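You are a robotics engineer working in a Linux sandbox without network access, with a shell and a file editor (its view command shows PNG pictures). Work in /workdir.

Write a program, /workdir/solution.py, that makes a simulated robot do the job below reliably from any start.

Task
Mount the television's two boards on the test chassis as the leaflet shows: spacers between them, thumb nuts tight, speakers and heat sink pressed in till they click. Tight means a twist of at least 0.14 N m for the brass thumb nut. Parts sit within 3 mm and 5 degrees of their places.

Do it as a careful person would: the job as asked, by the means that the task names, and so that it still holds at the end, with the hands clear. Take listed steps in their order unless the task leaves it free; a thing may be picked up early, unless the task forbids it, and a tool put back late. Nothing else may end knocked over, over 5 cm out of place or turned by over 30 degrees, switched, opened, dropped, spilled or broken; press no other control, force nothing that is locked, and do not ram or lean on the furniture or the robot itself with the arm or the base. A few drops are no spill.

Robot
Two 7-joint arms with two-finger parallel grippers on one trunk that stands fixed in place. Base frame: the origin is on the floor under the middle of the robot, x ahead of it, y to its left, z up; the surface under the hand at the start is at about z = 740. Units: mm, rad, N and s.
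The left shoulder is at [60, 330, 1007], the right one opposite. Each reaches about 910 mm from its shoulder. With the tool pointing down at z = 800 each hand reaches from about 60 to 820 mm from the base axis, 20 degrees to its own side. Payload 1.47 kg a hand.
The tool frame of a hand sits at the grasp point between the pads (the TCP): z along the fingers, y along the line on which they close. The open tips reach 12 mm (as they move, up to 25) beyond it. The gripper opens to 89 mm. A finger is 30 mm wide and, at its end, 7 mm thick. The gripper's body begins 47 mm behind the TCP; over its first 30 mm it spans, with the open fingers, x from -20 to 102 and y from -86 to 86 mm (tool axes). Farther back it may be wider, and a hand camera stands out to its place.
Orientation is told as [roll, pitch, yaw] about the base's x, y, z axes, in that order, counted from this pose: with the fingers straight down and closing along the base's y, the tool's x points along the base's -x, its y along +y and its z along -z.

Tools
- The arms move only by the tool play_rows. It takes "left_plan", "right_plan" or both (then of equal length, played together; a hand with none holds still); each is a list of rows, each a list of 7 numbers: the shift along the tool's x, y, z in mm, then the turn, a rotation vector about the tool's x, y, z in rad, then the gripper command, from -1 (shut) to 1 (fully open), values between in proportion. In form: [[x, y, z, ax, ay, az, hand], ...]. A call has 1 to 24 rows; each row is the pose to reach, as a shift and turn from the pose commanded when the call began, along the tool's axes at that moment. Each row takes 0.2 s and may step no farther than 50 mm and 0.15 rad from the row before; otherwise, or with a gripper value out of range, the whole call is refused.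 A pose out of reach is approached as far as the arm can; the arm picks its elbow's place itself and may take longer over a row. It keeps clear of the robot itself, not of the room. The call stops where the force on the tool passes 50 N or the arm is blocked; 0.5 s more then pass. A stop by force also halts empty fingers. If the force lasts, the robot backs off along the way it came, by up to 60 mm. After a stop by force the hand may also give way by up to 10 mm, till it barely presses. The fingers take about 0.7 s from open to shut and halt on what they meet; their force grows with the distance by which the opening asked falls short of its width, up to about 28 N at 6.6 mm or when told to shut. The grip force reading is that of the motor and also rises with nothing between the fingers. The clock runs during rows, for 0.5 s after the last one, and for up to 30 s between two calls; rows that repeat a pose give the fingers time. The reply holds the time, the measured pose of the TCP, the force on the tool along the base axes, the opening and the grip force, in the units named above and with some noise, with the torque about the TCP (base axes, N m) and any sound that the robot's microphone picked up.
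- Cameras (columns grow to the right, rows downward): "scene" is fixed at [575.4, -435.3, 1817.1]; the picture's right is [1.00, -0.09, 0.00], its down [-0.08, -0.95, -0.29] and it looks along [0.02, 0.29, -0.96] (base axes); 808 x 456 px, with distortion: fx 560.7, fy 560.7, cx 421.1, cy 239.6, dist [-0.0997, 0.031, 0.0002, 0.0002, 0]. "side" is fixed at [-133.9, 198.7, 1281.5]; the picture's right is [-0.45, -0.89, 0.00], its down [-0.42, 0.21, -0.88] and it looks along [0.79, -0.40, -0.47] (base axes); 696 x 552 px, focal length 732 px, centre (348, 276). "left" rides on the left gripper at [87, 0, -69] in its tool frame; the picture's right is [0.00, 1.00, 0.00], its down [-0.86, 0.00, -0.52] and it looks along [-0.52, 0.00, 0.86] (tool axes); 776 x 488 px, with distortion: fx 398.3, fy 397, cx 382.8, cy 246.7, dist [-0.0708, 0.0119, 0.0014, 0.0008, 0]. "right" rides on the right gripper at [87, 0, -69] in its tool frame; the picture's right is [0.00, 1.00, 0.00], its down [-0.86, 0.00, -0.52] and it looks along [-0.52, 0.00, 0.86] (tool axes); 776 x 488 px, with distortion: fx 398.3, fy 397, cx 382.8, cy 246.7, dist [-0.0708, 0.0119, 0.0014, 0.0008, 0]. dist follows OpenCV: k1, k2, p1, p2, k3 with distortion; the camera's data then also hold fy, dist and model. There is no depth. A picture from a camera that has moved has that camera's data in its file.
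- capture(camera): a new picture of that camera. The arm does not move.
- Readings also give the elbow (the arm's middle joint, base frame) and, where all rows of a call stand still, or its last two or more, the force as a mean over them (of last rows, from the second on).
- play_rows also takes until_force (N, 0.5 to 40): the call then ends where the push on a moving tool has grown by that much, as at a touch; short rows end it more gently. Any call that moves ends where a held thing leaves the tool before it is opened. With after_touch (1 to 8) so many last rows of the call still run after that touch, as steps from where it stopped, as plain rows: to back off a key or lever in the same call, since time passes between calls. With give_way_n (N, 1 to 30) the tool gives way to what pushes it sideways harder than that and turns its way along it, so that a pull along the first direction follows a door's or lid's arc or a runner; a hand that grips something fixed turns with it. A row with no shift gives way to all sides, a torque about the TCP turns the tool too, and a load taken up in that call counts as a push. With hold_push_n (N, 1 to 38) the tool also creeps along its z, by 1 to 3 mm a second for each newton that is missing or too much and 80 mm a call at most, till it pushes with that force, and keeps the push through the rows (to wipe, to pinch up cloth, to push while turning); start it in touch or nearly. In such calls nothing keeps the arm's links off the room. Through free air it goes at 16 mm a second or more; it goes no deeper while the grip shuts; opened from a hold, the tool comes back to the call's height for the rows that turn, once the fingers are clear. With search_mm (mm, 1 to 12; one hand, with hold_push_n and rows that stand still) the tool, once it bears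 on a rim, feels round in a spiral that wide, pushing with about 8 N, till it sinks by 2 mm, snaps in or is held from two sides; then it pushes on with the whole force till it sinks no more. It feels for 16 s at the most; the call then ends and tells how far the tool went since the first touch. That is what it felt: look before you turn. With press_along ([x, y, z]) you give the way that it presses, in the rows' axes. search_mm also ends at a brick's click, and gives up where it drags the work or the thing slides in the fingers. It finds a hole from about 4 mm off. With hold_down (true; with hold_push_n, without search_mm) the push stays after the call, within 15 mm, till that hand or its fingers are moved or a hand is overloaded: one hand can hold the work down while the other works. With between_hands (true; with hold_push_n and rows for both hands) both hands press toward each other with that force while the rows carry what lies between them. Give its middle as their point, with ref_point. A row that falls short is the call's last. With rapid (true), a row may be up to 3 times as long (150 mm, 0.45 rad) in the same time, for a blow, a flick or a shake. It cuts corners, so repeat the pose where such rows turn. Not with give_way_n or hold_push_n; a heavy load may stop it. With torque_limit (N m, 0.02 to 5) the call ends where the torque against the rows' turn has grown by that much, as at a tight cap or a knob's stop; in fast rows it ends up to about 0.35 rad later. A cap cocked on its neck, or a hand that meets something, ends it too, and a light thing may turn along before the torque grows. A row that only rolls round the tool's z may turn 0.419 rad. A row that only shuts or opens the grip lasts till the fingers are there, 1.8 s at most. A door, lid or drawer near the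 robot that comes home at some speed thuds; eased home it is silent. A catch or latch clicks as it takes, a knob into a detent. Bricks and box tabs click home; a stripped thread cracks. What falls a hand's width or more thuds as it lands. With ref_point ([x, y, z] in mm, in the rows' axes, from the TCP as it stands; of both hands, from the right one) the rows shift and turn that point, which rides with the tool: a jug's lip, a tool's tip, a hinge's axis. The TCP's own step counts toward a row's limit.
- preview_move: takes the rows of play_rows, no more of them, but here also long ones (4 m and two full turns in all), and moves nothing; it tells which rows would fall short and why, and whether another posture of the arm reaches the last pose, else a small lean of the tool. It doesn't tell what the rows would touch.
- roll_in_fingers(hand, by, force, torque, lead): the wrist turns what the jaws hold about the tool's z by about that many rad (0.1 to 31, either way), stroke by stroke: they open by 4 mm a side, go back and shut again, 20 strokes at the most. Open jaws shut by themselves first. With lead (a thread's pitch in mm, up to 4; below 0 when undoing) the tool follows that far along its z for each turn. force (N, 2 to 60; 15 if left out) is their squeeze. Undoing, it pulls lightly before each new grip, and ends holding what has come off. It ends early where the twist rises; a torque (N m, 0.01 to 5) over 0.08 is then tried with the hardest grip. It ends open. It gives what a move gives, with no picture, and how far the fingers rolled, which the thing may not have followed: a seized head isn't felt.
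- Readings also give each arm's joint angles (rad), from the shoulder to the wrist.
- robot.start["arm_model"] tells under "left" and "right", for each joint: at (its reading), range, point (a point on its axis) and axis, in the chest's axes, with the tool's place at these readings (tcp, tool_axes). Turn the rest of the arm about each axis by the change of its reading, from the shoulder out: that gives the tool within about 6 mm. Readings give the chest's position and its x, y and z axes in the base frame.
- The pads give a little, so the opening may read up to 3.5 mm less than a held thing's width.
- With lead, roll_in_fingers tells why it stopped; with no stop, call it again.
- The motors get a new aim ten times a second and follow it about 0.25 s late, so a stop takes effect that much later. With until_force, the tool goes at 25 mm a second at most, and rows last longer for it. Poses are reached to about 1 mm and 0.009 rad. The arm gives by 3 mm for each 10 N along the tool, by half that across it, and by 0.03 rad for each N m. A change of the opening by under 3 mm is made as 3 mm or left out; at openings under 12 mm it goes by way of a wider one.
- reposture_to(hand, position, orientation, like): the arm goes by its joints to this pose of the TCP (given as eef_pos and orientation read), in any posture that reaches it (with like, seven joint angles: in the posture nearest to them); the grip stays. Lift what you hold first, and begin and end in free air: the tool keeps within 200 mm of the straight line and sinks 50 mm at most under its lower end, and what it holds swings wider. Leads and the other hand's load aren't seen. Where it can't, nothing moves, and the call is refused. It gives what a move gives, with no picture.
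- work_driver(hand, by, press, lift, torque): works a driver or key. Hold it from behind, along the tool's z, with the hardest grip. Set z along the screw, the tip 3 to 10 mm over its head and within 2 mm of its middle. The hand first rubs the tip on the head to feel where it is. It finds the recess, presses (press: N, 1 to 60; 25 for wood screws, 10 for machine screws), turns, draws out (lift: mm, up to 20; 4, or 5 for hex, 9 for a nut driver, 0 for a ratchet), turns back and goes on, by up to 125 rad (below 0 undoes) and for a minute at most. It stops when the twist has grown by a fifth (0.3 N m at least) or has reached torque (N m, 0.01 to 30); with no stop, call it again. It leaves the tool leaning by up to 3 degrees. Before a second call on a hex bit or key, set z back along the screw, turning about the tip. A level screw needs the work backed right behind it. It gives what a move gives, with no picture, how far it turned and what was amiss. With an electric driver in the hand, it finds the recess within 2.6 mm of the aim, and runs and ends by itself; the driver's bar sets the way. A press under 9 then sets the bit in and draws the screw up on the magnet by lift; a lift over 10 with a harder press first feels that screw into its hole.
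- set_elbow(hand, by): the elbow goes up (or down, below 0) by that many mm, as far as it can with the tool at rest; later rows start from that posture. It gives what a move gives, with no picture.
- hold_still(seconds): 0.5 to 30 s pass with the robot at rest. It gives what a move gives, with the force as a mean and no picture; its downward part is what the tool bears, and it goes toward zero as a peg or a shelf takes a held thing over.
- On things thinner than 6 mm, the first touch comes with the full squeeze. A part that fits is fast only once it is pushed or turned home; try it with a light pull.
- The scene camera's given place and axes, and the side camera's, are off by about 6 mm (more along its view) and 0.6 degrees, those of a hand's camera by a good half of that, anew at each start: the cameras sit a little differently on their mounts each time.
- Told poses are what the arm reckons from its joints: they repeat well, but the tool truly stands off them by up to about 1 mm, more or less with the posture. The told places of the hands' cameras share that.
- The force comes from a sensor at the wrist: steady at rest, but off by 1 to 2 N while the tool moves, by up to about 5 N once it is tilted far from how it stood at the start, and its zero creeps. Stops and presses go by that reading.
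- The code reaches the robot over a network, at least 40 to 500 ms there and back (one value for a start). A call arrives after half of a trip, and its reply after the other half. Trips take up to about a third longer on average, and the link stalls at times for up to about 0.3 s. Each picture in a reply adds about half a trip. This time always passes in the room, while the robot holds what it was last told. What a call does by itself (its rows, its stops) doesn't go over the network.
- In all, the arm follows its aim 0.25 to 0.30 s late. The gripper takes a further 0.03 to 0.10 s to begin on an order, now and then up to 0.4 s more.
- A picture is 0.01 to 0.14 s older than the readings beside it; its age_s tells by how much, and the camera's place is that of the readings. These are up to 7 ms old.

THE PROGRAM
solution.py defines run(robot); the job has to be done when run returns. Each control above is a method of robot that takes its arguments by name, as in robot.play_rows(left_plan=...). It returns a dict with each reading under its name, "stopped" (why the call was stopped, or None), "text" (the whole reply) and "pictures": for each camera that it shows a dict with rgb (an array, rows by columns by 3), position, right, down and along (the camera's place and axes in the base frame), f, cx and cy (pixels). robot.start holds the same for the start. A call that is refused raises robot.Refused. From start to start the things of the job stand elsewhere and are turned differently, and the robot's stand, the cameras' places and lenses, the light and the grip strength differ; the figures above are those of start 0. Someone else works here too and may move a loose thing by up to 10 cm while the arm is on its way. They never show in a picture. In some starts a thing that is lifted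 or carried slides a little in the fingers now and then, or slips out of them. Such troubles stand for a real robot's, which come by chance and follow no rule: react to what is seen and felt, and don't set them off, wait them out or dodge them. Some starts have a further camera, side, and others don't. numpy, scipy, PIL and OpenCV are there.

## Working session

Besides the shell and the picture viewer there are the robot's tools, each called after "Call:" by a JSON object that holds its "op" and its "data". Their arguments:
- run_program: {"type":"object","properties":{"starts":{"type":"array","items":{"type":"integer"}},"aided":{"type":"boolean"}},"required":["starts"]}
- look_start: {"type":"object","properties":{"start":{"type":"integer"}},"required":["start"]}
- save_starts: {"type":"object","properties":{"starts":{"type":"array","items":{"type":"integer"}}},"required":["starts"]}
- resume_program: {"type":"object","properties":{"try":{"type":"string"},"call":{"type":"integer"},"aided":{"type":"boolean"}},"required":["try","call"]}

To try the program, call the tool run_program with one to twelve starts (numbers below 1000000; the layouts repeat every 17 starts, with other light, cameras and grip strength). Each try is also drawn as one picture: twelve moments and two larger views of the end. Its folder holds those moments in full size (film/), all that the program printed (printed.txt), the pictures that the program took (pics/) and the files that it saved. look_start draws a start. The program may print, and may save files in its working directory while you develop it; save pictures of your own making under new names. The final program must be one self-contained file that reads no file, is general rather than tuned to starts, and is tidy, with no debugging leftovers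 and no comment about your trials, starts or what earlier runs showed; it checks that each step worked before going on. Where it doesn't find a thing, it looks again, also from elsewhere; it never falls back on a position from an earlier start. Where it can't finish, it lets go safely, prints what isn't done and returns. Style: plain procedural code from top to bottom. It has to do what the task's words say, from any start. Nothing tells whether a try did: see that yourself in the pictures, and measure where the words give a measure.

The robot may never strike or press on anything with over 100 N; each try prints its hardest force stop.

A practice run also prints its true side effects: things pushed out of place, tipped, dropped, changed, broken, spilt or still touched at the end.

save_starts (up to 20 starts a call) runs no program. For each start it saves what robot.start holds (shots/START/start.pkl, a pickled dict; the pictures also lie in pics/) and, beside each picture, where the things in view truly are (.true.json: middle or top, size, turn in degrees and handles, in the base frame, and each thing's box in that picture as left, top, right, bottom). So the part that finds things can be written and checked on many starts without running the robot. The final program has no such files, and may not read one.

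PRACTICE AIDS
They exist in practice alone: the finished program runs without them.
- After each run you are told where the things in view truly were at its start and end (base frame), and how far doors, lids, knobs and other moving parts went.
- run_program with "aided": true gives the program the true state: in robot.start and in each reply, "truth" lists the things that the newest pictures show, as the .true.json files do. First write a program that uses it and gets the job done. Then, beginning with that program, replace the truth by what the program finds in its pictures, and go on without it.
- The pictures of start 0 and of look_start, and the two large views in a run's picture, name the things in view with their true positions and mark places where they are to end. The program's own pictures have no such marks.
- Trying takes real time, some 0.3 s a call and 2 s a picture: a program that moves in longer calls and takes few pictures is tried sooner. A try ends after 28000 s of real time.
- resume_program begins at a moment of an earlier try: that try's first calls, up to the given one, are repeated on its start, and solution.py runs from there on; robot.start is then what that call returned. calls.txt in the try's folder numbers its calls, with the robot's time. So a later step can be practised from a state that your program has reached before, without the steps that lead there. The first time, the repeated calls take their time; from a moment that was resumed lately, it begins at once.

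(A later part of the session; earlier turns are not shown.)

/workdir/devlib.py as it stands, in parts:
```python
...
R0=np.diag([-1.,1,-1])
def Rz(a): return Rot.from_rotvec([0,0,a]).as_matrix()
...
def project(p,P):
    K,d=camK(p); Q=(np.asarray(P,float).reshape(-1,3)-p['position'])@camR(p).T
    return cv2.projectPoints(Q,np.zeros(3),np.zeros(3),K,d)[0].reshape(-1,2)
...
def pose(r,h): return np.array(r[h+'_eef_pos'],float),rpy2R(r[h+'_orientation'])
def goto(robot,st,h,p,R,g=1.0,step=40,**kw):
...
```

View /workdir/v/a.png

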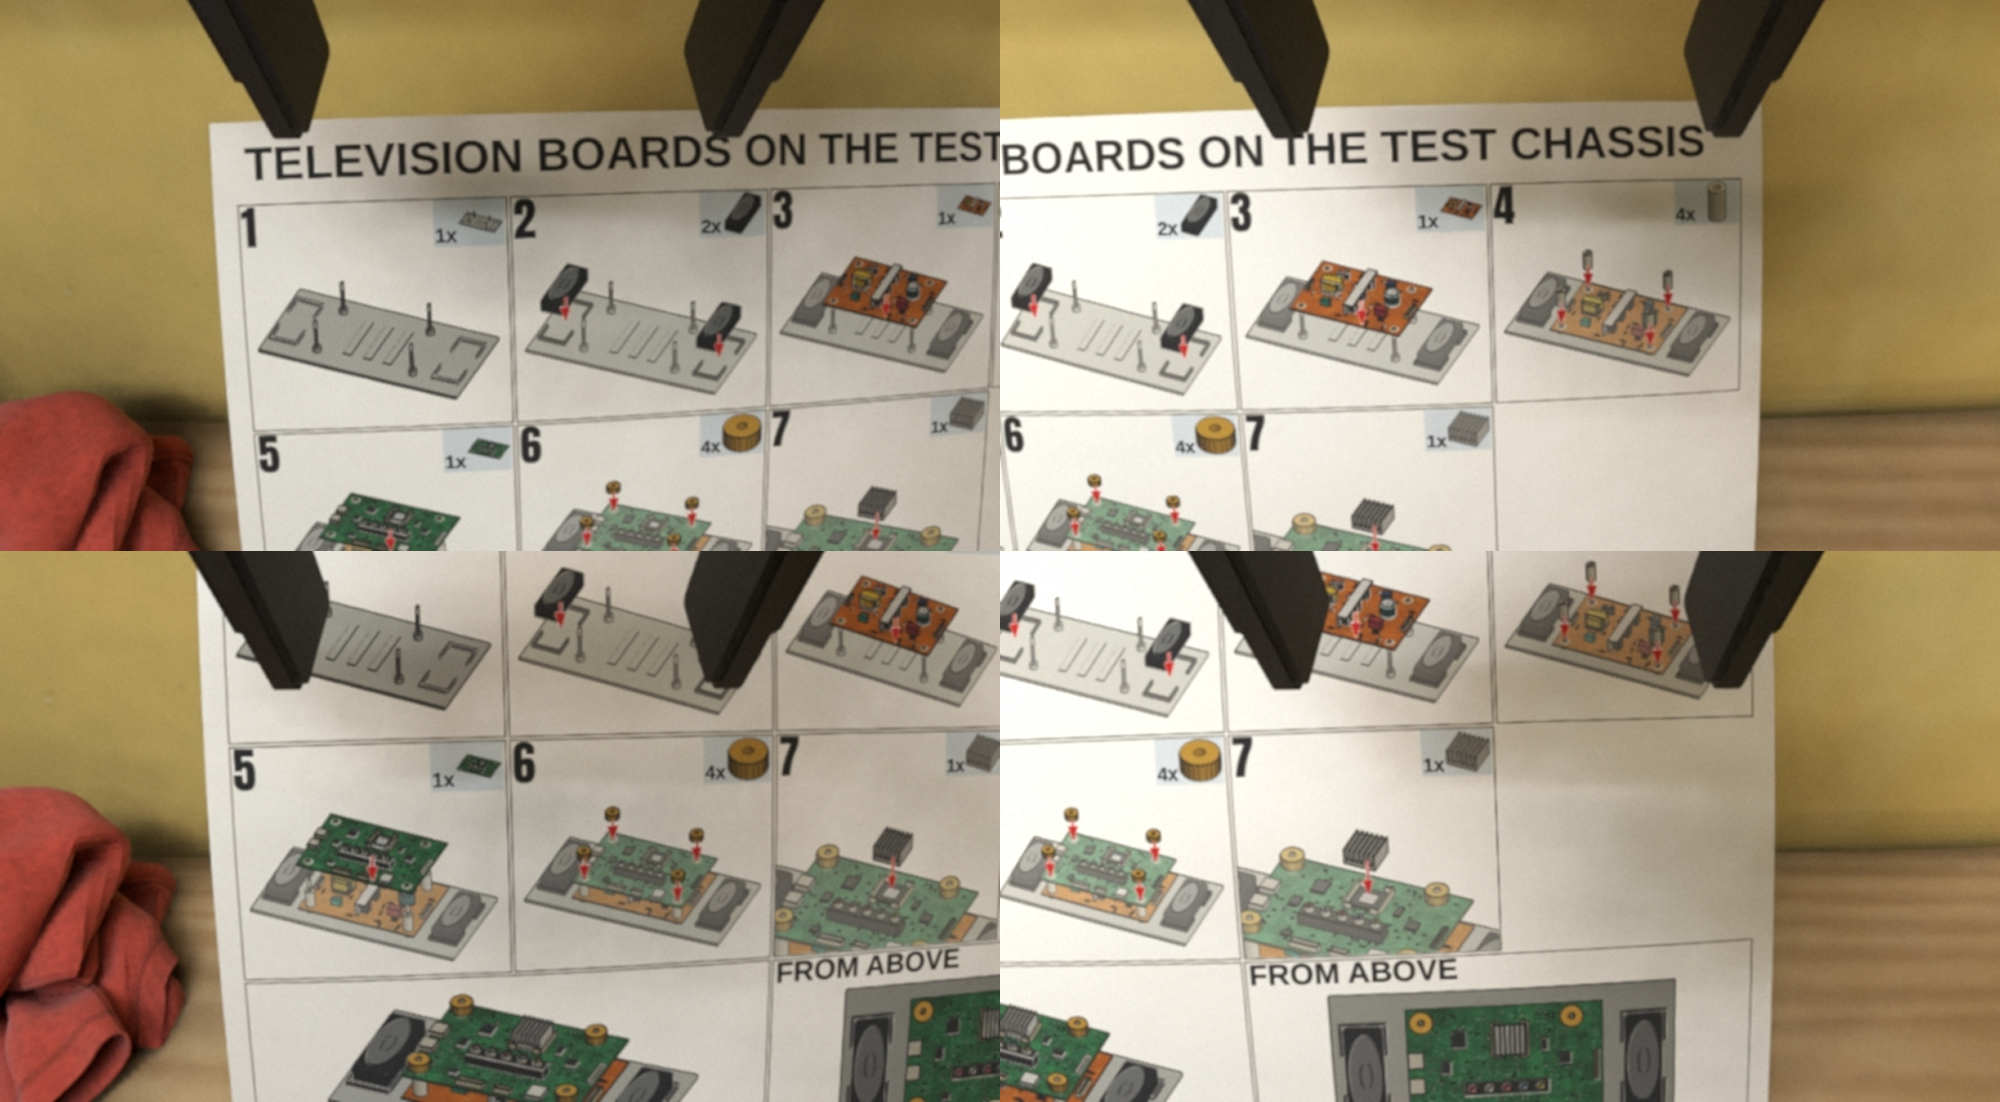

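View /workdir/v/b.png

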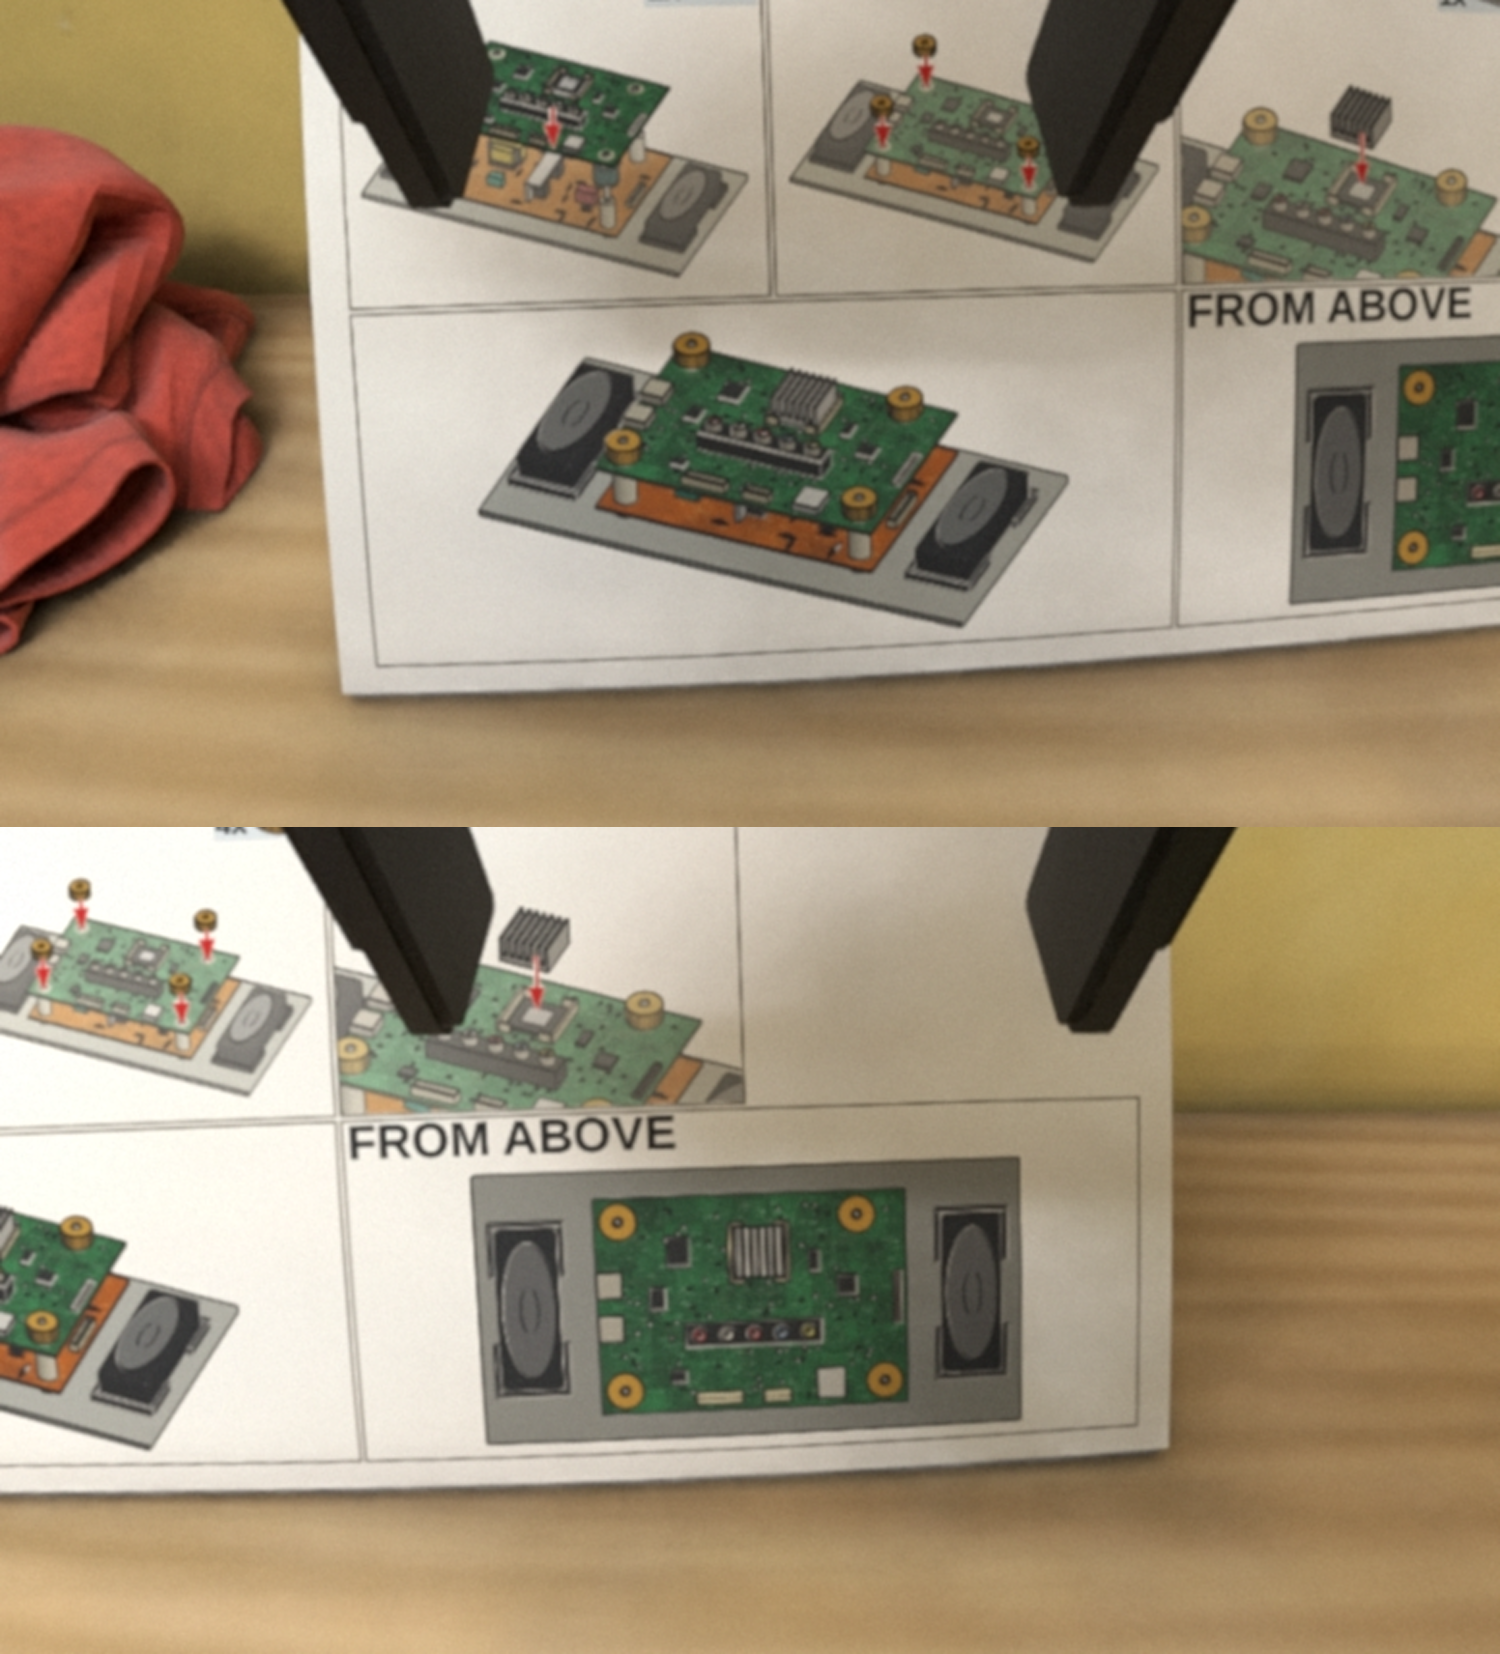

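View /workdir/v/c.png

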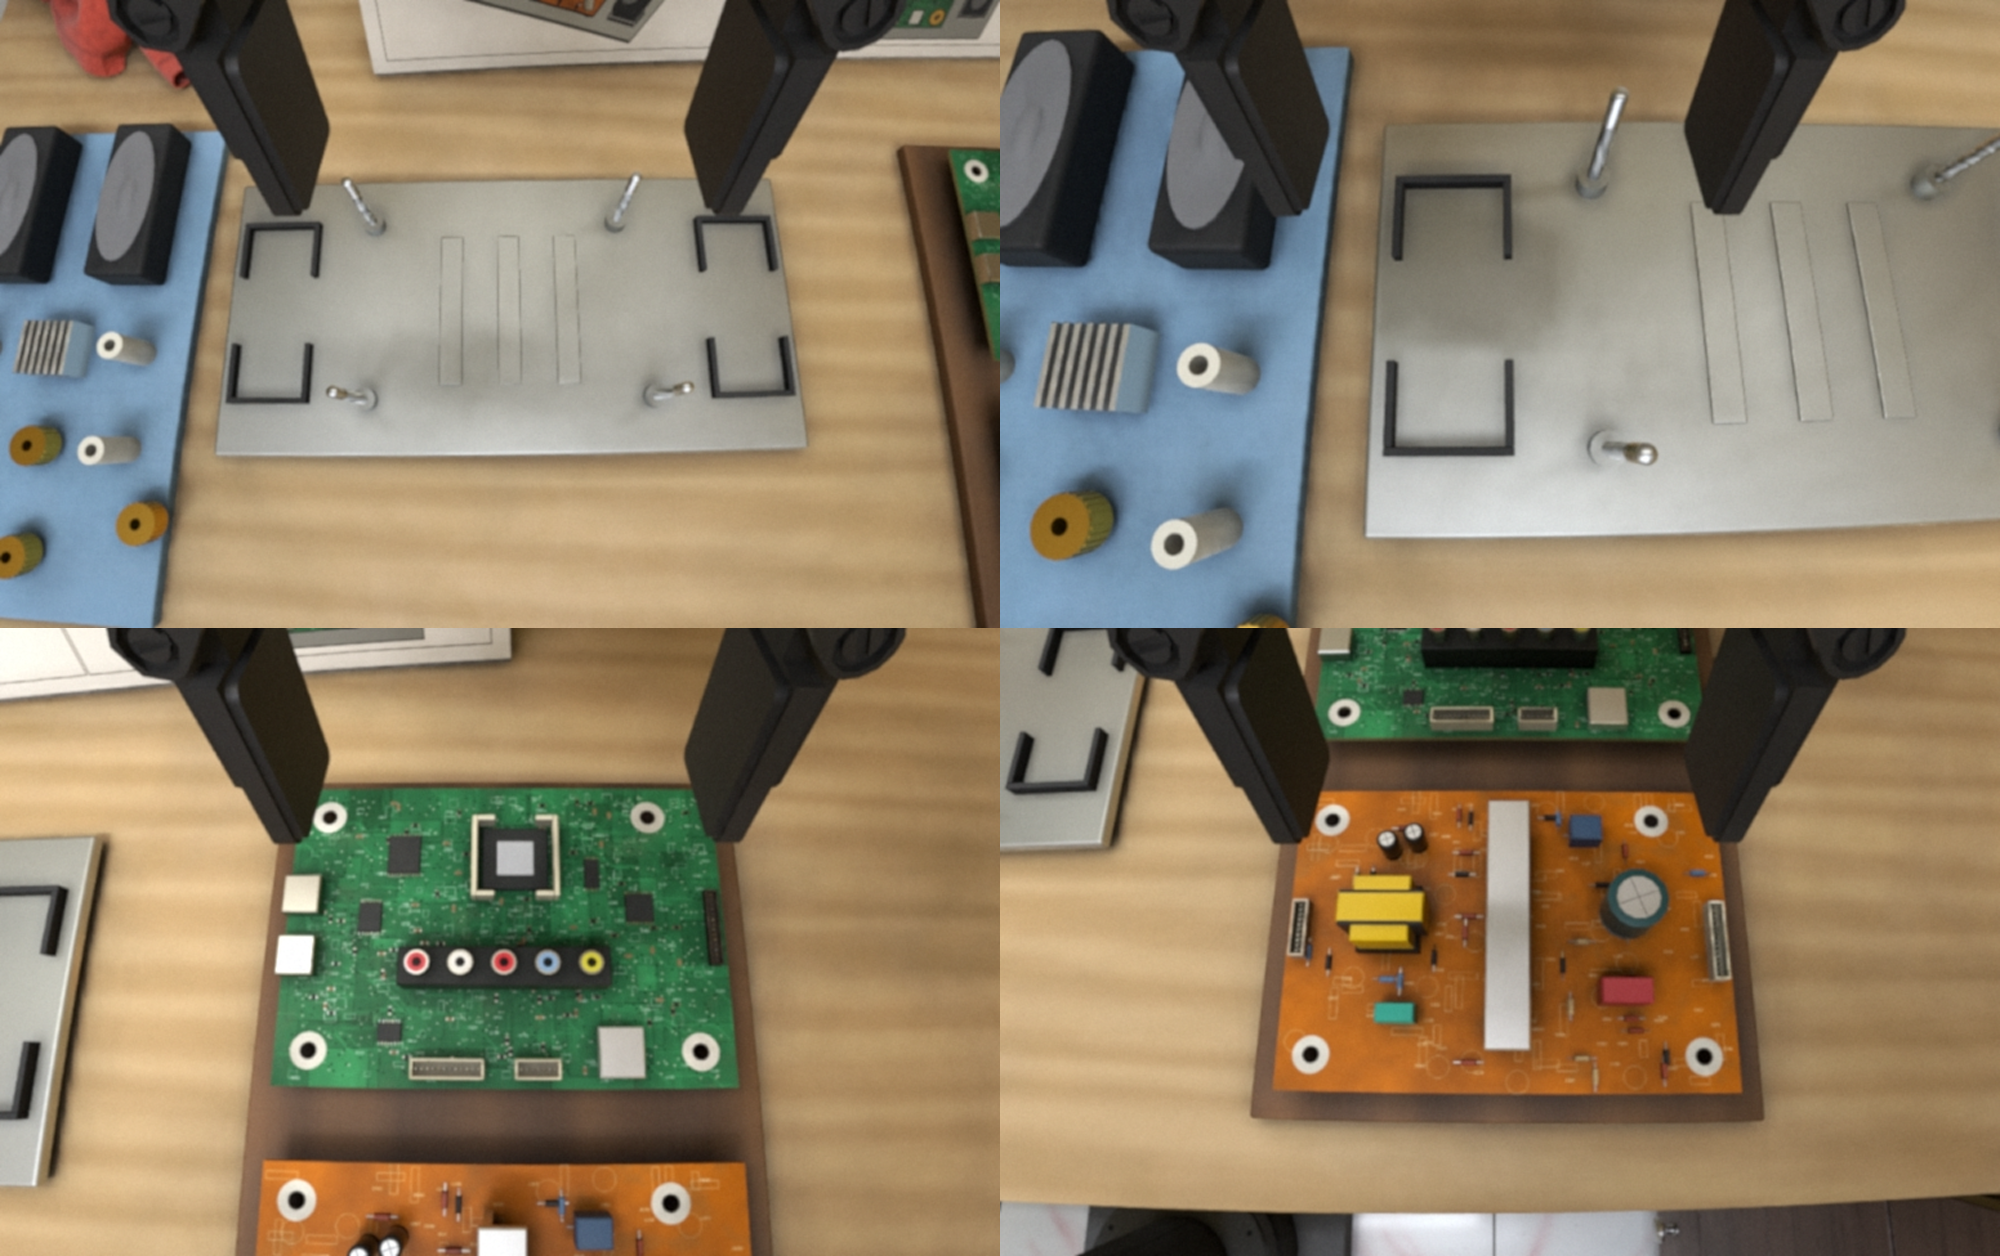

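```bash
cd /workdir; cat >> devlib.py <<'E'
def ortho(p,c,yaw,z,W,H,s=4):
    """top view of the plane z, centred on c, u to the right, v up, s px a mm"""
    u=(np.arange(int(W*s))+0.5)/s-W/2; v=H/2-(np.arange(int(H*s))+0.5)/s
    U,V=np.meshgrid(u,v); ca,sa=np.cos(yaw),np.sin(yaw)
    P=np.stack([c[0]+ca*U-sa*V,c[1]+sa*U+ca*V,np.full_like(U,z)],-1)
    uv=project(p,P.reshape(-1,3)).reshape(*U.shape,2).astype(np.float32)
    return cv2.remap(p['rgb'],uv[...,0],uv[...,1],cv2.INTER_CUBIC)
def grid(im,W,H,s,step=10):
    im=np.ascontiguousarray(im[...,::-1]); o=im.copy()
    for a in range(-int(W/2//step)*step,int(W/2)+1,step):
        x=int((a+W/2)*s); cv2.line(o,(x,0),(x,im.shape[0]),(255,0,255),1); cv2.putText(im,str(a),(x-10,12),0,0.35,(255,255,255),1); cv2.putText(o,str(a),(x-10,12),0,0.35,(255,255,255),1)
    for a in range(-int(H/2//step)*step,int(H/2)+1,step):
        y=int((H/2-a)*s); cv2.line(o,(0,y),(im.shape[1],y),(255,0,255),1); cv2.putText(im,str(a),(2,y+4),0,0.35,(255,255,255),1); cv2.putText(o,str(a),(2,y+4),0,0.35,(255,255,255),1)
    return cv2.addWeighted(im,0.7,o,0.3,0)
E
python3 - <<'E'
from devlib import *
import json,glob
SH={'left':np.array([60,330.]),'right':np.array([60,-330.])}
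for s in range(17):
    th={}
    for f in sorted(glob.glob(f'shots/{s}/pics/*.true.json')):
        for t in json.load(open(f))['things']: th[(t['name'],tuple(t['centre']))]=t
    def get(n): return [t for k,t in th.items() if n in k[0]]
    def loc(t,uv):
        a=np.radians(t['yaw']); return np.array(t['centre'][:2])+Rz(a)[:2,:2]@uv
    c=get('chassis')[0]; o=get('orange')[0]; g=get('green')[0]
    out=f'{s:2d} '
    for n,uv in (('nl',(-72,-47)),('fl',(-72,47)),('nr',(72,-47)),('fr',(58,47)),('spR',(122,0)),('hs',(5,26))):
        p=loc(c,uv); out+=f"{n} L{np.linalg.norm(p-SH['left']):4.0f} R{np.linalg.norm(p-SH['right']):4.0f} | "
    out+=f"or {np.linalg.norm(loc(o,(0,0))-SH['right']):4.0f} gr {np.linalg.norm(loc(g,(0,-18))-SH['right']):4.0f}"
    out+=' spk '+' '.join(f"L{np.linalg.norm(loc(t,(0,0))-SH['left']):4.0f}R{np.linalg.norm(loc(t,(0,0))-SH['right']):4.0f}" for t in get('speaker'))
    print(out)
    pb=get('pegged')[0]
    a=np.radians(pb['yaw'])
    print('      ',[(t['name'].split()[-1][:3],*np.round(Rz(-a)[:2,:2]@(np.array(t['centre'][:2])-pb['centre'][:2])).astype(int).tolist(),)+((t['tilt'],) if t['tilt'] else ()) for t in get('nut')+get('spacer')+get('sink')+get('speaker')])
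E
```

```text
 0 nl L 707 R 581 | fl L 722 R 668 | nr L 851 R 653 | fr L 849 R 724 | spR L 905 R 721 | hs L 793 R 680 | or  759 gr  854 spk L 513R 621 L 579R 621
       [('nut', 0, -50), ('nut', -46, -103), ('nut', 0, -103), ('nut', 45, -103), ('spa', -47, 0), ('spa', 46, 0), ('spa', -60, -45), ('spa', 64, -33), ('sin', 0, 0), ('spe', -35, 82), ('spe', 35, 81)]
 1 nl L 617 R 633 | fl L 637 R 723 | nr L 760 R 691 | fr L 763 R 768 | spR L 816 R 757 | hs L 706 R 728 | or  734 gr  827 spk L 431R 665 L 494R 657
       [('nut', 0, -50), ('nut', -47, -103), ('nut', -1, -103), ('nut', 46, -103), ('spa', -46, 1), ('spa', 37, 7), ('spa', -46, -50), ('spa', 46, -51), ('sin', 0, 0), ('spe', -35, 82), ('spe', 35, 82)]
 2 nl L 633 R 652 | fl L 668 R 745 | nr L 772 R 694 | fr L 787 R 777 | spR L 833 R 757 | hs L 730 R 741 | or  730 gr  836 spk L 434R 672 L 496R 663
       [('nut', 1, -50), ('nut', -45, -104), ('nut', 1, -103), ('nut', 47, -103), ('spa', -46, 0), ('spa', 46, 0), ('spa', -46, -51), ('spa', 63, -42), ('sin', 0, 0), ('spe', -35, 82), ('spe', 35, 82)]
 3 nl L 583 R 644 | fl L 621 R 738 | nr L 720 R 672 | fr L 738 R 759 | spR L 781 R 733 | hs L 681 R 727 | or  735 gr  832 spk L 419R 733 L 481R 720
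       [('nut', 9, -49), ('nut', -46, -102), ('nut', 0, -103), ('nut', 46, -103), ('spa', -46, 0), ('spa', 50, 9), ('spa', -38, -33), ('spa', 46, -50), ('sin', 0, 0), ('spe', -35, 83), ('spe', 42, 76)]
 4 nl L 611 R 637 | fl L 660 R 731 | nr L 741 R 649 | fr L 770 R 739 | spR L 805 R 705 | hs L 713 R 712 | or  741 gr  826 spk L 438R 688 L 500R 683
       [('nut', 1, -50), ('nut', -46, -103), ('nut', 0, -103), ('nut', 37, -107), ('spa', -46, -1), ('spa', 47, 0), ('spa', -46, -50), ('spa', 46, -50), ('sin', 0, 0), ('spe', -35, 82), ('spe', 35, 82)]
 5 nl L 640 R 683 | fl L 675 R 775 | nr L 778 R 726 | fr L 794 R 809 | spR L 839 R 789 | hs L 737 R 772 | or  763 gr  862 spk L 462R 723 L 521R 716
       [('nut', -1, -50), ('nut', -47, -102), ('nut', 0, -103), ('nut', 53, -114), ('spa', -46, 1), ('spa', 46, 0), ('spa', -47, -50), ('spa', 46, -50), ('sin', 0, 0), ('spe', -34, 83), ('spe', 36, 82)]
 6 nl L 681 R 644 | fl L 699 R 732 | nr L 824 R 713 | fr L 825 R 786 | spR L 880 R 780 | hs L 769 R 743 | or  756 gr  843 spk L 483R 684 L 561R 701
       [('nut', 0, -49), ('nut', -46, -103), ('nut', 0, -102), ('nut', 46, -103), ('spa', -46, 1), ('spa', 44, -7), ('spa', -47, -49), ('spa', 46, -49), ('sin', 0, 0), ('spe', -35, 83), ('spe', 45, 100)]
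 7 nl L 611 R 610 | fl L 654 R 704 | nr L 746 R 630 | fr L 769 R 718 | spR L 809 R 689 | hs L 712 R 689 | or  750 gr  832 spk L 438R 688 L 500R 683
       [('nut', 1, -50), ('nut', -55, -116), ('nut', 0, -103), ('nut', 47, -103), ('spa', -46, -1), ('spa', 53, -9), ('spa', -46, -50), ('spa', 35, -64), ('sin', 0, 0), ('spe', -35, 82), ('spe', 35, 82)]
 8 nl L 581 R 635 | fl L 604 R 726 | nr L 723 R 684 | fr L 728 R 765 | spR L 780 R 749 | hs L 672 R 727 | or  750 gr  856 spk L 441R 750 L 496R 739
       [('nut', 0, -50), ('nut', -46, -102), ('nut', 0, -103), ('nut', 59, -100), ('spa', -46, 1), ('spa', 52, 9), ('spa', -46, -49), ('spa', 46, -49), ('sin', 0, 0), ('spe', -35, 83), ('spe', 35, 82)]
 9 nl L 611 R 641 | fl L 641 R 733 | nr L 752 R 686 | fr L 763 R 768 | spR L 811 R 749 | hs L 706 R 731 | or  751 gr  825 spk L 427R 668 L 492R 666
       [('nut', 0, -50), ('nut', -62, -95), ('nut', 1, -103), ('nut', 47, -103), ('spa', -45, 0), ('spa', 46, 1), ('spa', -45, -50), ('spa', 46, -69), ('sin', 0, 0), ('spe', -35, 82), ('spe', 35, 82)]
10 nl L 658 R 637 | fl L 683 R 727 | nr L 799 R 692 | fr L 807 R 771 | spR L 857 R 758 | hs L 750 R 731 | or  752 gr  849 spk L 479R 680 L 544R 680
       [('nut', 1, -50), ('nut', -35, -84), ('nut', 0, -103), ('nut', 47, -103), ('spa', -45, 0), ('spa', 47, 0), ('spa', -34, -42), ('spa', 46, -50), ('sin', 0, 0), ('spe', -35, 82), ('spe', 35, 82)]
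11 nl L 631 R 643 | fl L 659 R 735 | nr L 771 R 692 | fr L 781 R 773 | spR L 830 R 756 | hs L 725 R 735 | or  766 gr  858 spk L 462R 732 L 522R 729
       [('nut', -1, -50), ('nut', -47, -102), ('nut', -1, -103), ('nut', 56, -90), ('spa', -47, 0), ('spa', 62, -14), ('spa', -46, -36), ('spa', 46, -50), ('sin', 0, 0), ('spe', -35, 82), ('spe', 35, 82)]
12 nl L 564 R 445 | fl L 630 R 526 | nr L 678 R 387 | fr L 724 R 481 | spR L 746 R 424 | hs L 670 R 476 | or  344 gr  461 spk L 530R 653 L 561R 606
       [('nut', 0, -50), ('nut', -46, -103), ('nut', 0, -103), ('nut', 63, -84), ('spa', -46, 0), ('spa', 46, 0), ('spa', -46, -50), ('spa', 46, -50), ('sin', 0, 0), ('spe', -34, 82), ('spe', 36, 82)]
13 nl L 622 R 654 | fl L 647 R 745 | nr L 764 R 709 | fr L 771 R 788 | spR L 822 R 774 | hs L 714 R 748 | or  765 gr  854 spk L 465R 738 L 524R 733
       [('nut', 0, -49), ('nut', -46, -103), ('nut', 1, -103), ('nut', 64, -105), ('spa', -46, 1), ('spa', 61, 13), ('spa', -46, -50), ('spa', 47, -49), ('sin', 0, 0), ('spe', -35, 83), ('spe', 35, 82)]
14 nl L 665 R 652 | fl L 697 R 743 | nr L 804 R 700 | fr L 818 R 781 | spR L 865 R 765 | hs L 761 R 743 | or  773 gr  864 spk L 482R 660 L 546R 658
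       [('nut', 0, -51), ('nut', -46, -104), ('nut', 0, -103), ('nut', 44, -93), ('spa', -46, 0), ('spa', 46, -1), ('spa', -46, -51), ('spa', 46, -51), ('sin', 0, 0), ('spe', -35, 81), ('spe', 35, 81)]
15 nl L 714 R 583 | fl L 732 R 671 | nr L 857 R 653 | fr L 858 R 725 | spR L 913 R 720 | hs L 802 R 682 | or  789 gr  868 spk L 519R 633 L 585R 634
       [('nut', -1, -50), ('nut', -47, -103), ('nut', -1, -103), ('nut', 62, -115), ('spa', -46, 0), ('spa', 46, -13), ('spa', -46, -50), ('spa', 46, -51), ('sin', 0, 0), ('spe', -35, 82), ('spe', 35, 81)]
16 nl L 712 R 614 | fl L 736 R 704 | nr L 854 R 677 | fr L 860 R 752 | spR L 911 R 743 | hs L 803 R 711 | or  780 gr  860 spk L 513R 630 L 582R 625
       [('nut', 0, -50), ('nut', -46, -103), ('nut', 8, -85), ('nut', 45, -103), ('spa', -46, 0), ('spa', 62, 0), ('spa', -48, -64), ('spa', 46, -50), ('sin', 0, 0), ('spe', -35, 82), ('spe', 42, 71)]
```

```bash
cd /workdir; cat > solution.py <<'E'
import sys; sys.path.insert(0,'/workdir')
from devlib import *
def run(robot):
    st=robot.start
    shots=[]
    h='right'
    def cap():
        r=robot.capture(camera=h); p=dict(r['pictures'][h]); p['tcp']=pose(r,h); p['gap']=r[h+'_finger_gap']; shots.append(p); return r
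    def touch(st,xy,z0,z1,g=-1,R=R0):
        st=goto(robot,st,h,[*xy,max(z0,pose(st,h)[0][2])],R,g)
        st=goto(robot,st,h,[*xy,z0],R,g)
        st=goto(robot,st,h,[*xy,z1],R,g,step=2,until_force=3)
        print('touch',xy,g,st['stopped'],st[h+'_eef_pos'],st[h+'_contact_force'],st[h+'_finger_gap'])
        return st
    def up(st,z,g=-1):
        p,R=pose(st,h); return goto(robot,st,h,[p[0],p[1],z],R,g)
    st=goto(robot,st,h,[350,-250,900],R0)
    for g in (1,0,-0.5,-1):
        st=touch(st,(350,-250),785,745,g); 
        if g==1: print(st['text'])
        cap()
        st=up(st,790,g)
    st=up(st,850)
    st=touch(st,(440,-163),790,750); st=up(st,850)
    st=touch(st,(362,-495),825,780); st=up(st,850)
    st=touch(st,(490,-497),825,780); st=up(st,850)
    st=touch(st,(325,-455),805,770); st=up(st,850)
    # slide the chassis
    st=goto(robot,st,h,[380,-163,850],R0,-1)
    st=goto(robot,st,h,[380,-163,767],R0,-1)
    for i in range(4):
        st=goto(robot,st,h,[390+5*i,-163,767],R0,-1,step=2,until_force=20)
        print('push chassis',st['stopped'],st[h+'_eef_pos'],st[h+'_contact_force'])
    st=goto(robot,st,h,[380,-163,767],R0,-1)
    st=goto(robot,st,h,[400,-375,767],R0,-1)
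    st=goto(robot,st,h,[435,-375,767],R0,-1)
    for i in range(4):
        st=goto(robot,st,h,[435,-392-5*i,767],R0,-1,step=2,until_force=20)
        print('push rest',st['stopped'],st[h+'_eef_pos'],st[h+'_contact_force'])
    st=goto(robot,st,h,[435,-375,767],R0,-1)
    st=up(st,900,1)
    r=cap()
    print(r.get('truth'))
    pickle.dump(shots,open('shots.pkl','wb'))
E
```

```text
(no output)
```

Call:
{"op": "run_program", "data": {"starts": [12], "aided": true}}

```text
start 12: the program crashed; ended at 9 s after 5 calls; force stops 0; side effects: none; picture: runs/003_start12/film.png
truly, at the start (base frame, mm): steel test chassis middle [482.0, -163.0, 771.0], turned -90.0 degrees; orange television supply board middle [362.0, -495.0, 771.0], turned -91.0 degrees; green television signal board middle [508.0, -497.0, 770.0], turned -91.0 degrees; white nylon spacer middle [460.0, 123.0, 761.0], turned -91.0 degrees; white nylon spacer middle [458.0, 31.0, 761.0], turned -91.0 degrees; white nylon spacer middle [410.0, 124.0, 761.0], turned -91.0 degrees; white nylon spacer middle [408.0, 32.0, 761.0], turned -91.0 degrees; brass thumb nut middle [409.0, 78.0, 754.0], turned -91.0 degrees; brass thumb nut middle [357.0, 125.0, 754.0], turned -91.0 degrees; brass thumb nut middle [356.0, 79.0, 754.0], turned -91.0 degrees; brass thumb nut middle [374.0, 15.0, 754.0], turned -70.0 degrees; finned heat sink middle [459.0, 77.0, 756.0], turned -91.0 degrees; black oblong speaker middle [542.0, 110.0, 759.0], turned -91.0 degrees; black oblong speaker middle [540.0, 40.0, 759.0], turned -91.0 degrees; pegged parts board middle [459.0, 77.0, 748.0], turned -91.0 degrees; white spinner cap middle [595.0, -264.0, 1378.0], turned -90.0 degrees
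truly, at the end (base frame, mm): steel test chassis middle [482.0, -163.0, 771.0], turned -90.0 degrees; orange television supply board middle [362.0, -495.0, 771.0], turned -91.0 degrees; green television signal board middle [508.0, -497.0, 770.0], turned -91.0 degrees; white nylon spacer middle [460.0, 123.0, 761.0], turned -91.0 degrees; white nylon spacer middle [458.0, 31.0, 761.0], turned -91.0 degrees; white nylon spacer middle [410.0, 124.0, 761.0], turned -91.0 degrees; white nylon spacer middle [408.0, 32.0, 761.0], turned -91.0 degrees; brass thumb nut middle [409.0, 78.0, 754.0], turned -91.0 degrees; brass thumb nut middle [357.0, 125.0, 754.0], turned -91.0 degrees; brass thumb nut middle [356.0, 79.0, 754.0], turned -91.0 degrees; brass thumb nut middle [374.0, 15.0, 754.0], turned -70.0 degrees; finned heat sink middle [459.0, 77.0, 756.0], turned -91.0 degrees; black oblong speaker middle [542.0, 110.0, 759.0], turned -91.0 degrees; black oblong speaker middle [540.0, 40.0, 759.0], turned -91.0 degrees; ribbed board rest middle [435.0, -496.0, 750.0], turned -91.0 degrees; pegged parts board middle [459.0, 77.0, 748.0], turned -91.0 degrees
touch (350, -250) 1 stopped in row 19 (right hand): the force on the tool changed by as much as was asked; the commanded pose now lies on the row's line, as far along as the tool got [350.2, -249.1, 752.5] [-0.4, 0.3, 0.8] 88.8
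time_s: 8.4
left_eef_pos: [434.1, 241.9, 1058.3]
left_orientation: [0.0, 0.0, 0.0]
left_contact_force: [0.0, 0.1, 0.5]
left_torque: [-0.02, -0.01, -0.01]
left_finger_gap: 88.8
left_gripper_force: 0.0
left_joint angles: [1.182, -0.478, -0.757, 2.093, -0.326, 1.417, -2.606]
left_elbow: [55.1, 436.9, 1285.1]
right_eef_pos: [350.2, -249.1, 752.5]
right_orientation: [0.002, -0.005, -0.004]
right_contact_force: [-0.4, 0.3, 0.8]
right_torque: [-0.03, 0.0, -0.02]
right_finger_gap: 88.8
right_gripper_force: 0.0
right_joint angles: [1.705, -0.22, -1.581, 2.822, -0.628, 0.379, -2.421]
right_elbow: [121.0, -387.1, 1293.0]
right joints allow a turn about the tool's z of: [5.76, -1.047]
chest position: [0.0, -0.1, 1006.8]
chest axes: [[1.0, 0.0, 0.0], [0.0, 1.0, 0.0], [0.0, 0.0, 1.0]]
stopped in row 19 (right hand): the force on the tool changed by as much as was asked; the commanded pose now lies on the row's line, as far along as the tool got
Traceback (most recent call last):
  File "solution.py", line 21, in run
    cap()
    ~~~^^
  File "solution.py", line 8, in cap
    r=robot.capture(camera=h); p=dict(r['pictures'][h]); p['tcp']=pose(r,h); p['gap']=r[h+'_finger_gap']; shots.append(p); return r
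                                                                  ~~~~^^^^^
  File "/workdir/devlib.py", line 28, in pose
    def pose(r,h): return np.array(r[h+'_eef_pos'],float),rpy2R(r[h+'_orientation'])
                                   ~^^^^^^^^^^^^^^
KeyError: 'right_eef_pos'
```

```bash
cd /workdir; sed -i "s/r=robot.capture(camera=h); p=dict(r\['pictures'\]\[h\]); p\['tcp'\]=pose(r,h); p\['gap'\]=r\[h+'_finger_gap'\]; shots.append(p); return r/r=robot.capture(camera=h); p=dict(r['pictures'][h]); p['tcp']=pose(st,h); p['gap']=st[h+'_finger_gap']; shots.append(p); return r/" solution.py; sed -i "s/print(r.get('truth'))/print([k for k in r], r['text']); print([t for t in r['truth'] if 'rest' in t['name']] if isinstance(r['truth'],list) else r['truth'].keys())/" solution.py
```

```text
(no output)
```

Call:
{"op": "run_program", "data": {"starts": [12], "aided": true}}

```text
start 12: the program ran to its end; ended at 84 s after 54 calls; force stops 0; side effects: none; picture: runs/004_start12/film.png
truly, at the start (base frame, mm): steel test chassis middle [482.0, -163.0, 771.0], turned -90.0 degrees; orange television supply board middle [362.0, -495.0, 771.0], turned -91.0 degrees; green television signal board middle [508.0, -497.0, 770.0], turned -91.0 degrees; white nylon spacer middle [460.0, 123.0, 761.0], turned -91.0 degrees; white nylon spacer middle [458.0, 31.0, 761.0], turned -91.0 degrees; white nylon spacer middle [410.0, 124.0, 761.0], turned -91.0 degrees; white nylon spacer middle [408.0, 32.0, 761.0], turned -91.0 degrees; brass thumb nut middle [409.0, 78.0, 754.0], turned -91.0 degrees; brass thumb nut middle [357.0, 125.0, 754.0], turned -91.0 degrees; brass thumb nut middle [356.0, 79.0, 754.0], turned -91.0 degrees; brass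 thumb nut middle [374.0, 15.0, 754.0], turned -70.0 degrees; finned heat sink middle [459.0, 77.0, 756.0], turned -91.0 degrees; black oblong speaker middle [542.0, 110.0, 759.0], turned -91.0 degrees; black oblong speaker middle [540.0, 40.0, 759.0], turned -91.0 degrees; pegged parts board middle [459.0, 77.0, 748.0], turned -91.0 degrees; white spinner cap middle [595.0, -264.0, 1378.0], turned -90.0 degrees
truly, at the end (base frame, mm): steel test chassis middle [496.0, -163.0, 771.0], turned -90.0 degrees; orange television supply board middle [363.0, -511.0, 771.0], turned -91.0 degrees; green television signal board middle [509.0, -512.0, 770.0], turned -90.0 degrees; white nylon spacer middle [460.0, 123.0, 761.0], turned -91.0 degrees; white nylon spacer middle [458.0, 31.0, 761.0], turned -91.0 degrees; white nylon spacer middle [410.0, 124.0, 761.0], turned -91.0 degrees; white nylon spacer middle [408.0, 32.0, 761.0], turned -91.0 degrees; brass thumb nut middle [409.0, 78.0, 754.0], turned -91.0 degrees; brass thumb nut middle [357.0, 125.0, 754.0], turned -91.0 degrees; brass thumb nut middle [356.0, 79.0, 754.0], turned -91.0 degrees; brass thumb nut middle [374.0, 15.0, 754.0], turned -70.0 degrees; finned heat sink middle [459.0, 77.0, 756.0], turned -91.0 degrees; black oblong speaker middle [542.0, 110.0, 759.0], turned -91.0 degrees; black oblong speaker middle [540.0, 40.0, 759.0], turned -91.0 degrees; ribbed board rest middle [435.0, -513.0, 750.0], turned -90.0 degrees; television leaflet middle [737.0, -287.0, 873.0], turned -87.0 degrees
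-0.1, 1006.8]
chest axes: [[1.0, 0.0, 0.0], [0.0, 1.0, 0.0], [0.0, 0.0, 1.0]]
stopped in row 19 (right hand): the force on the tool changed by as much as was asked; the commanded pose now lies on the row's line, as far along as the tool got
touch (350, -250) 0 stopped in row 13 (right hand): the force on the tool changed by as much as was asked; the commanded pose now lies on the row's line, as far along as the tool got [349.6, -250.3, 763.8] [-0.2, -0.1, 0.3] 44.8
touch (350, -250) -0.5 stopped in row 12 (right hand): the force on the tool changed by as much as was asked; the commanded pose now lies on the row's line, as far along as the tool got [350.2, -249.7, 765.2] [-0.1, 0.0, 0.2] 21.5
touch (350, -250) -1 stopped in row 13 (right hand): the force on the tool changed by as much as was asked; the commanded pose now lies on the row's line, as far along as the tool got [350.2, -249.6, 764.1] [-0.3, -0.1, 1.3] 0.0
touch (440, -163) -1 stopped in row 10 (right hand): the force on the tool changed by as much as was asked; the commanded pose now lies on the row's line, as far along as the tool got [440.3, -162.3, 774.0] [0.3, -0.6, 0.5] 0.0
touch (362, -495) -1 stopped in row 11 (right hand): the force on the tool changed by as much as was asked; the commanded pose now lies on the row's line, as far along as the tool got [362.1, -494.7, 806.6] [0.3, -0.2, 0.2] 0.0
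touch (490, -497) -1 stopped in row 13 (right hand): the force on the tool changed by as much as was asked; the commanded pose now lies on the row's line, as far along as the tool got [490.5, -497.0, 805.1] [-0.2, 0.1, 0.7] 0.0
touch (325, -455) -1 stopped in row 7 (right hand): the force on the tool changed by as much as was asked; the commanded pose now lies on the row's line, as far along as the tool got [325.7, -455.4, 796.7] [0.1, -0.2, 0.1] 0.0
push chassis None [390.0, -162.3, 767.3] [0.0, -0.1, 0.0]
push chassis None [390.9, -163.2, 766.8] [-7.7, -0.1, 3.6]
push chassis None [400.4, -163.0, 765.9] [-6.8, 0.5, 0.3]
push chassis None [405.2, -163.4, 767.0] [-6.7, 0.8, -0.8]
push rest None [435.1, -391.4, 766.9] [0.0, 2.1, 1.1]
push rest None [435.1, -397.6, 767.0] [0.8, 1.3, 0.4]
push rest None [434.7, -402.4, 767.4] [-0.1, 1.4, 0.4]
push rest None [435.4, -405.9, 766.3] [-0.6, 1.9, 0.9]
['stopped', 'text', 'taken', 'truth', 'pictures'] taken
[{'name': 'ribbed board rest', 'centre': [435.0, -513.0, 750.0], 'size': [200.0, 290.0, 20.0], 'yaw': -90.0, 'tilt': 0, 'foot_top_z': [740.0, 760.0]}]
```

```bash
cd /workdir; cat >> devlib.py <<'E'
import json,glob
def truth(s):
    th={}
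    for f in sorted(glob.glob(f'shots/{s}/pics/*.true.json')):
        for t in json.load(open(f))['things']: th[(t['name'],tuple(t['centre']))]=t
    return lambda n:[t for k,t in th.items() if n in k[0]]
def loc(t,uv):
    a=np.radians(t['yaw']); return np.array(t['centre'][:2])+Rz(a)[:2,:2]@uv
SHO={'left':np.array([60,330.,1007]),'right':np.array([60,-330.,1007])}
def margin(h,p,z):
    d=np.asarray(p)-247*z-SHO[h]; a=d@z; b=np.linalg.norm(d-a*z)
    return 648.8-np.hypot(a,b-76)
E
python3 - <<'E'
from devlib import *
for s in range(17):
    get=truth(s); g=get('green')[0]; o=get('orange')[0]
    a=np.radians(g['yaw']); u=Rz(a)[:,0]; v=Rz(a)[:,1]; dn=np.array([0,0,-1.])
    out=f'{s:2d} green '
    for th in (30,45,55,65):
        t=np.radians(th); z=dn*np.cos(t)+u*np.sin(t)
        tip=np.r_[loc(g,(-20,-18)),764+15*np.sin(t)]
        out+=f'{th}:{margin("right",tip-25*z,z):4.0f} '
    out+=' | ends grip '
    for th in (30,45,55):
        t=np.radians(th); z=dn*np.cos(t)+v*np.sin(t)
        tip=np.r_[loc(g,(0,-12)),764+15*np.sin(t)]
        out+=f'{th}:{margin("right",tip-13*z,z):4.0f} '
    out+=' | orange '
    for th in (0,15,30,45):
        t=np.radians(th); z=dn*np.cos(t)+v*np.sin(t)
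        tip=np.r_[loc(o,(0,0)),764+15*np.sin(t)]
        out+=f'{th}:{margin("right",tip-25*z,z):4.0f} '
    out+=' | free tilt green (-50,-35) '
    for th in (15,25,35):
        t=np.radians(th); tip=np.r_[loc(g,(-50,-35)),762+15*np.sin(t)]; r=tip-SHO['right']; r[2]=0; r/=np.linalg.norm(r); z=dn*np.cos(t)+r*np.sin(t)
        out+=f'{th}:{margin("right",tip-25*z,z):4.0f} '
    print(out)
E
```

```text
 0 green 30: -42 45: -19 55: -10 65:  -7  | ends grip 30: -44 45: -15 55:  -3  | orange 0: -35 15:  12 30:  50 45:  76  | free tilt green (-50,-35) 15: -17 25:  22 35:  55 
 1 green 30: -14 45:   9 55:  18 65:  22  | ends grip 30: -17 45:  11 55:  23  | orange 0: -10 15:  36 30:  73 45:  98  | free tilt green (-50,-35) 15:  11 25:  50 35:  82 
 2 green 30: -42 45: -25 55: -20 65: -19  | ends grip 30: -16 45:  16 55:  29  | orange 0:  -6 15:  48 30:  92 45: 123  | free tilt green (-50,-35) 15:  -3 25:  36 35:  69 
 3 green 30: -27 45:  -6 55:   1 65:   4  | ends grip 30: -18 45:  12 55:  24  | orange 0: -11 15:  38 30:  78 45: 106  | free tilt green (-50,-35) 15:   3 25:  43 35:  75 
 4 green 30:  -3 45:  23 55:  34 65:  39  | ends grip 30: -23 45:   2 55:  13  | orange 0: -17 15:  24 30:  56 45:  78  | free tilt green (-50,-35) 15:  13 25:  53 35:  85 
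 5 green 30: -55 45: -34 55: -26 65: -23  | ends grip 30: -49 45: -19 55:  -6  | orange 0: -39 15:  10 30:  51 45:  79  | free tilt green (-50,-35) 15: -26 25:  13 35:  45 
 6 green 30: -21 45:   5 55:  15 65:  20  | ends grip 30: -39 45: -13 55:  -2  | orange 0: -32 15:  10 30:  43 45:  65  | free tilt green (-50,-35) 15:  -4 25:  36 35:  68 
 7 green 30:  -6 45:  22 55:  34 65:  39  | ends grip 30: -32 45:  -7 55:   3  | orange 0: -26 15:  13 30:  43 45:  64  | free tilt green (-50,-35) 15:   8 25:  48 35:  80 
 8 green 30: -62 45: -46 55: -40 65: -39  | ends grip 30: -35 45:  -3 55:  10  | orange 0: -26 15:  28 30:  73 45: 104  | free tilt green (-50,-35) 15: -23 25:  16 35:  49 
 9 green 30:  10 45:  41 55:  53 65:  59  | ends grip 30: -32 45: -10 55:  -2  | orange 0: -27 15:   7 30:  32 45:  48  | free tilt green (-50,-35) 15:  17 25:  57 35:  89 
10 green 30: -41 45: -19 55: -11 65:  -8  | ends grip 30: -36 45:  -6 55:   6  | orange 0: -28 15:  21 30:  60 45:  87  | free tilt green (-50,-35) 15: -13 25:  27 35:  59 
11 green 30: -43 45: -19 55: -10 65:  -5  | ends grip 30: -50 45: -21 55: -10  | orange 0: -42 15:   4 30:  40 45:  65  | free tilt green (-50,-35) 15: -21 25:  19 35:  51 
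12 green 30: 292 45: 287 55: 278 65: 264  | ends grip 30: 366 45: 393 55: 398  | orange 0: 379 15: 439 30: 485 45: 507  | free tilt green (-50,-35) 15: 363 25: 402 35: 430 
13 green 30: -36 45: -11 55:  -1 65:   4  | ends grip 30: -48 45: -20 55:  -9  | orange 0: -41 15:   3 30:  38 45:  62  | free tilt green (-50,-35) 15: -16 25:  24 35:  56 
14 green 30: -46 45: -21 55: -11 65:  -7  | ends grip 30: -57 45: -29 55: -18  | orange 0: -49 15:  -5 30:  31 45:  55  | free tilt green (-50,-35) 15: -25 25:  14 35:  46 
15 green 30: -39 45:  -9 55:   3 65:   9  | ends grip 30: -70 45: -45 55: -36  | orange 0: -65 15: -27 30:   2 45:  22  | free tilt green (-50,-35) 15: -27 25:  13 35:  45 
16 green 30: -33 45:  -4 55:   7 65:  13  | ends grip 30: -60 45: -36 55: -25  | orange 0: -55 15: -17 30:  14 45:  34  | free tilt green (-50,-35) 15: -19 25:  20 35:  52 
```

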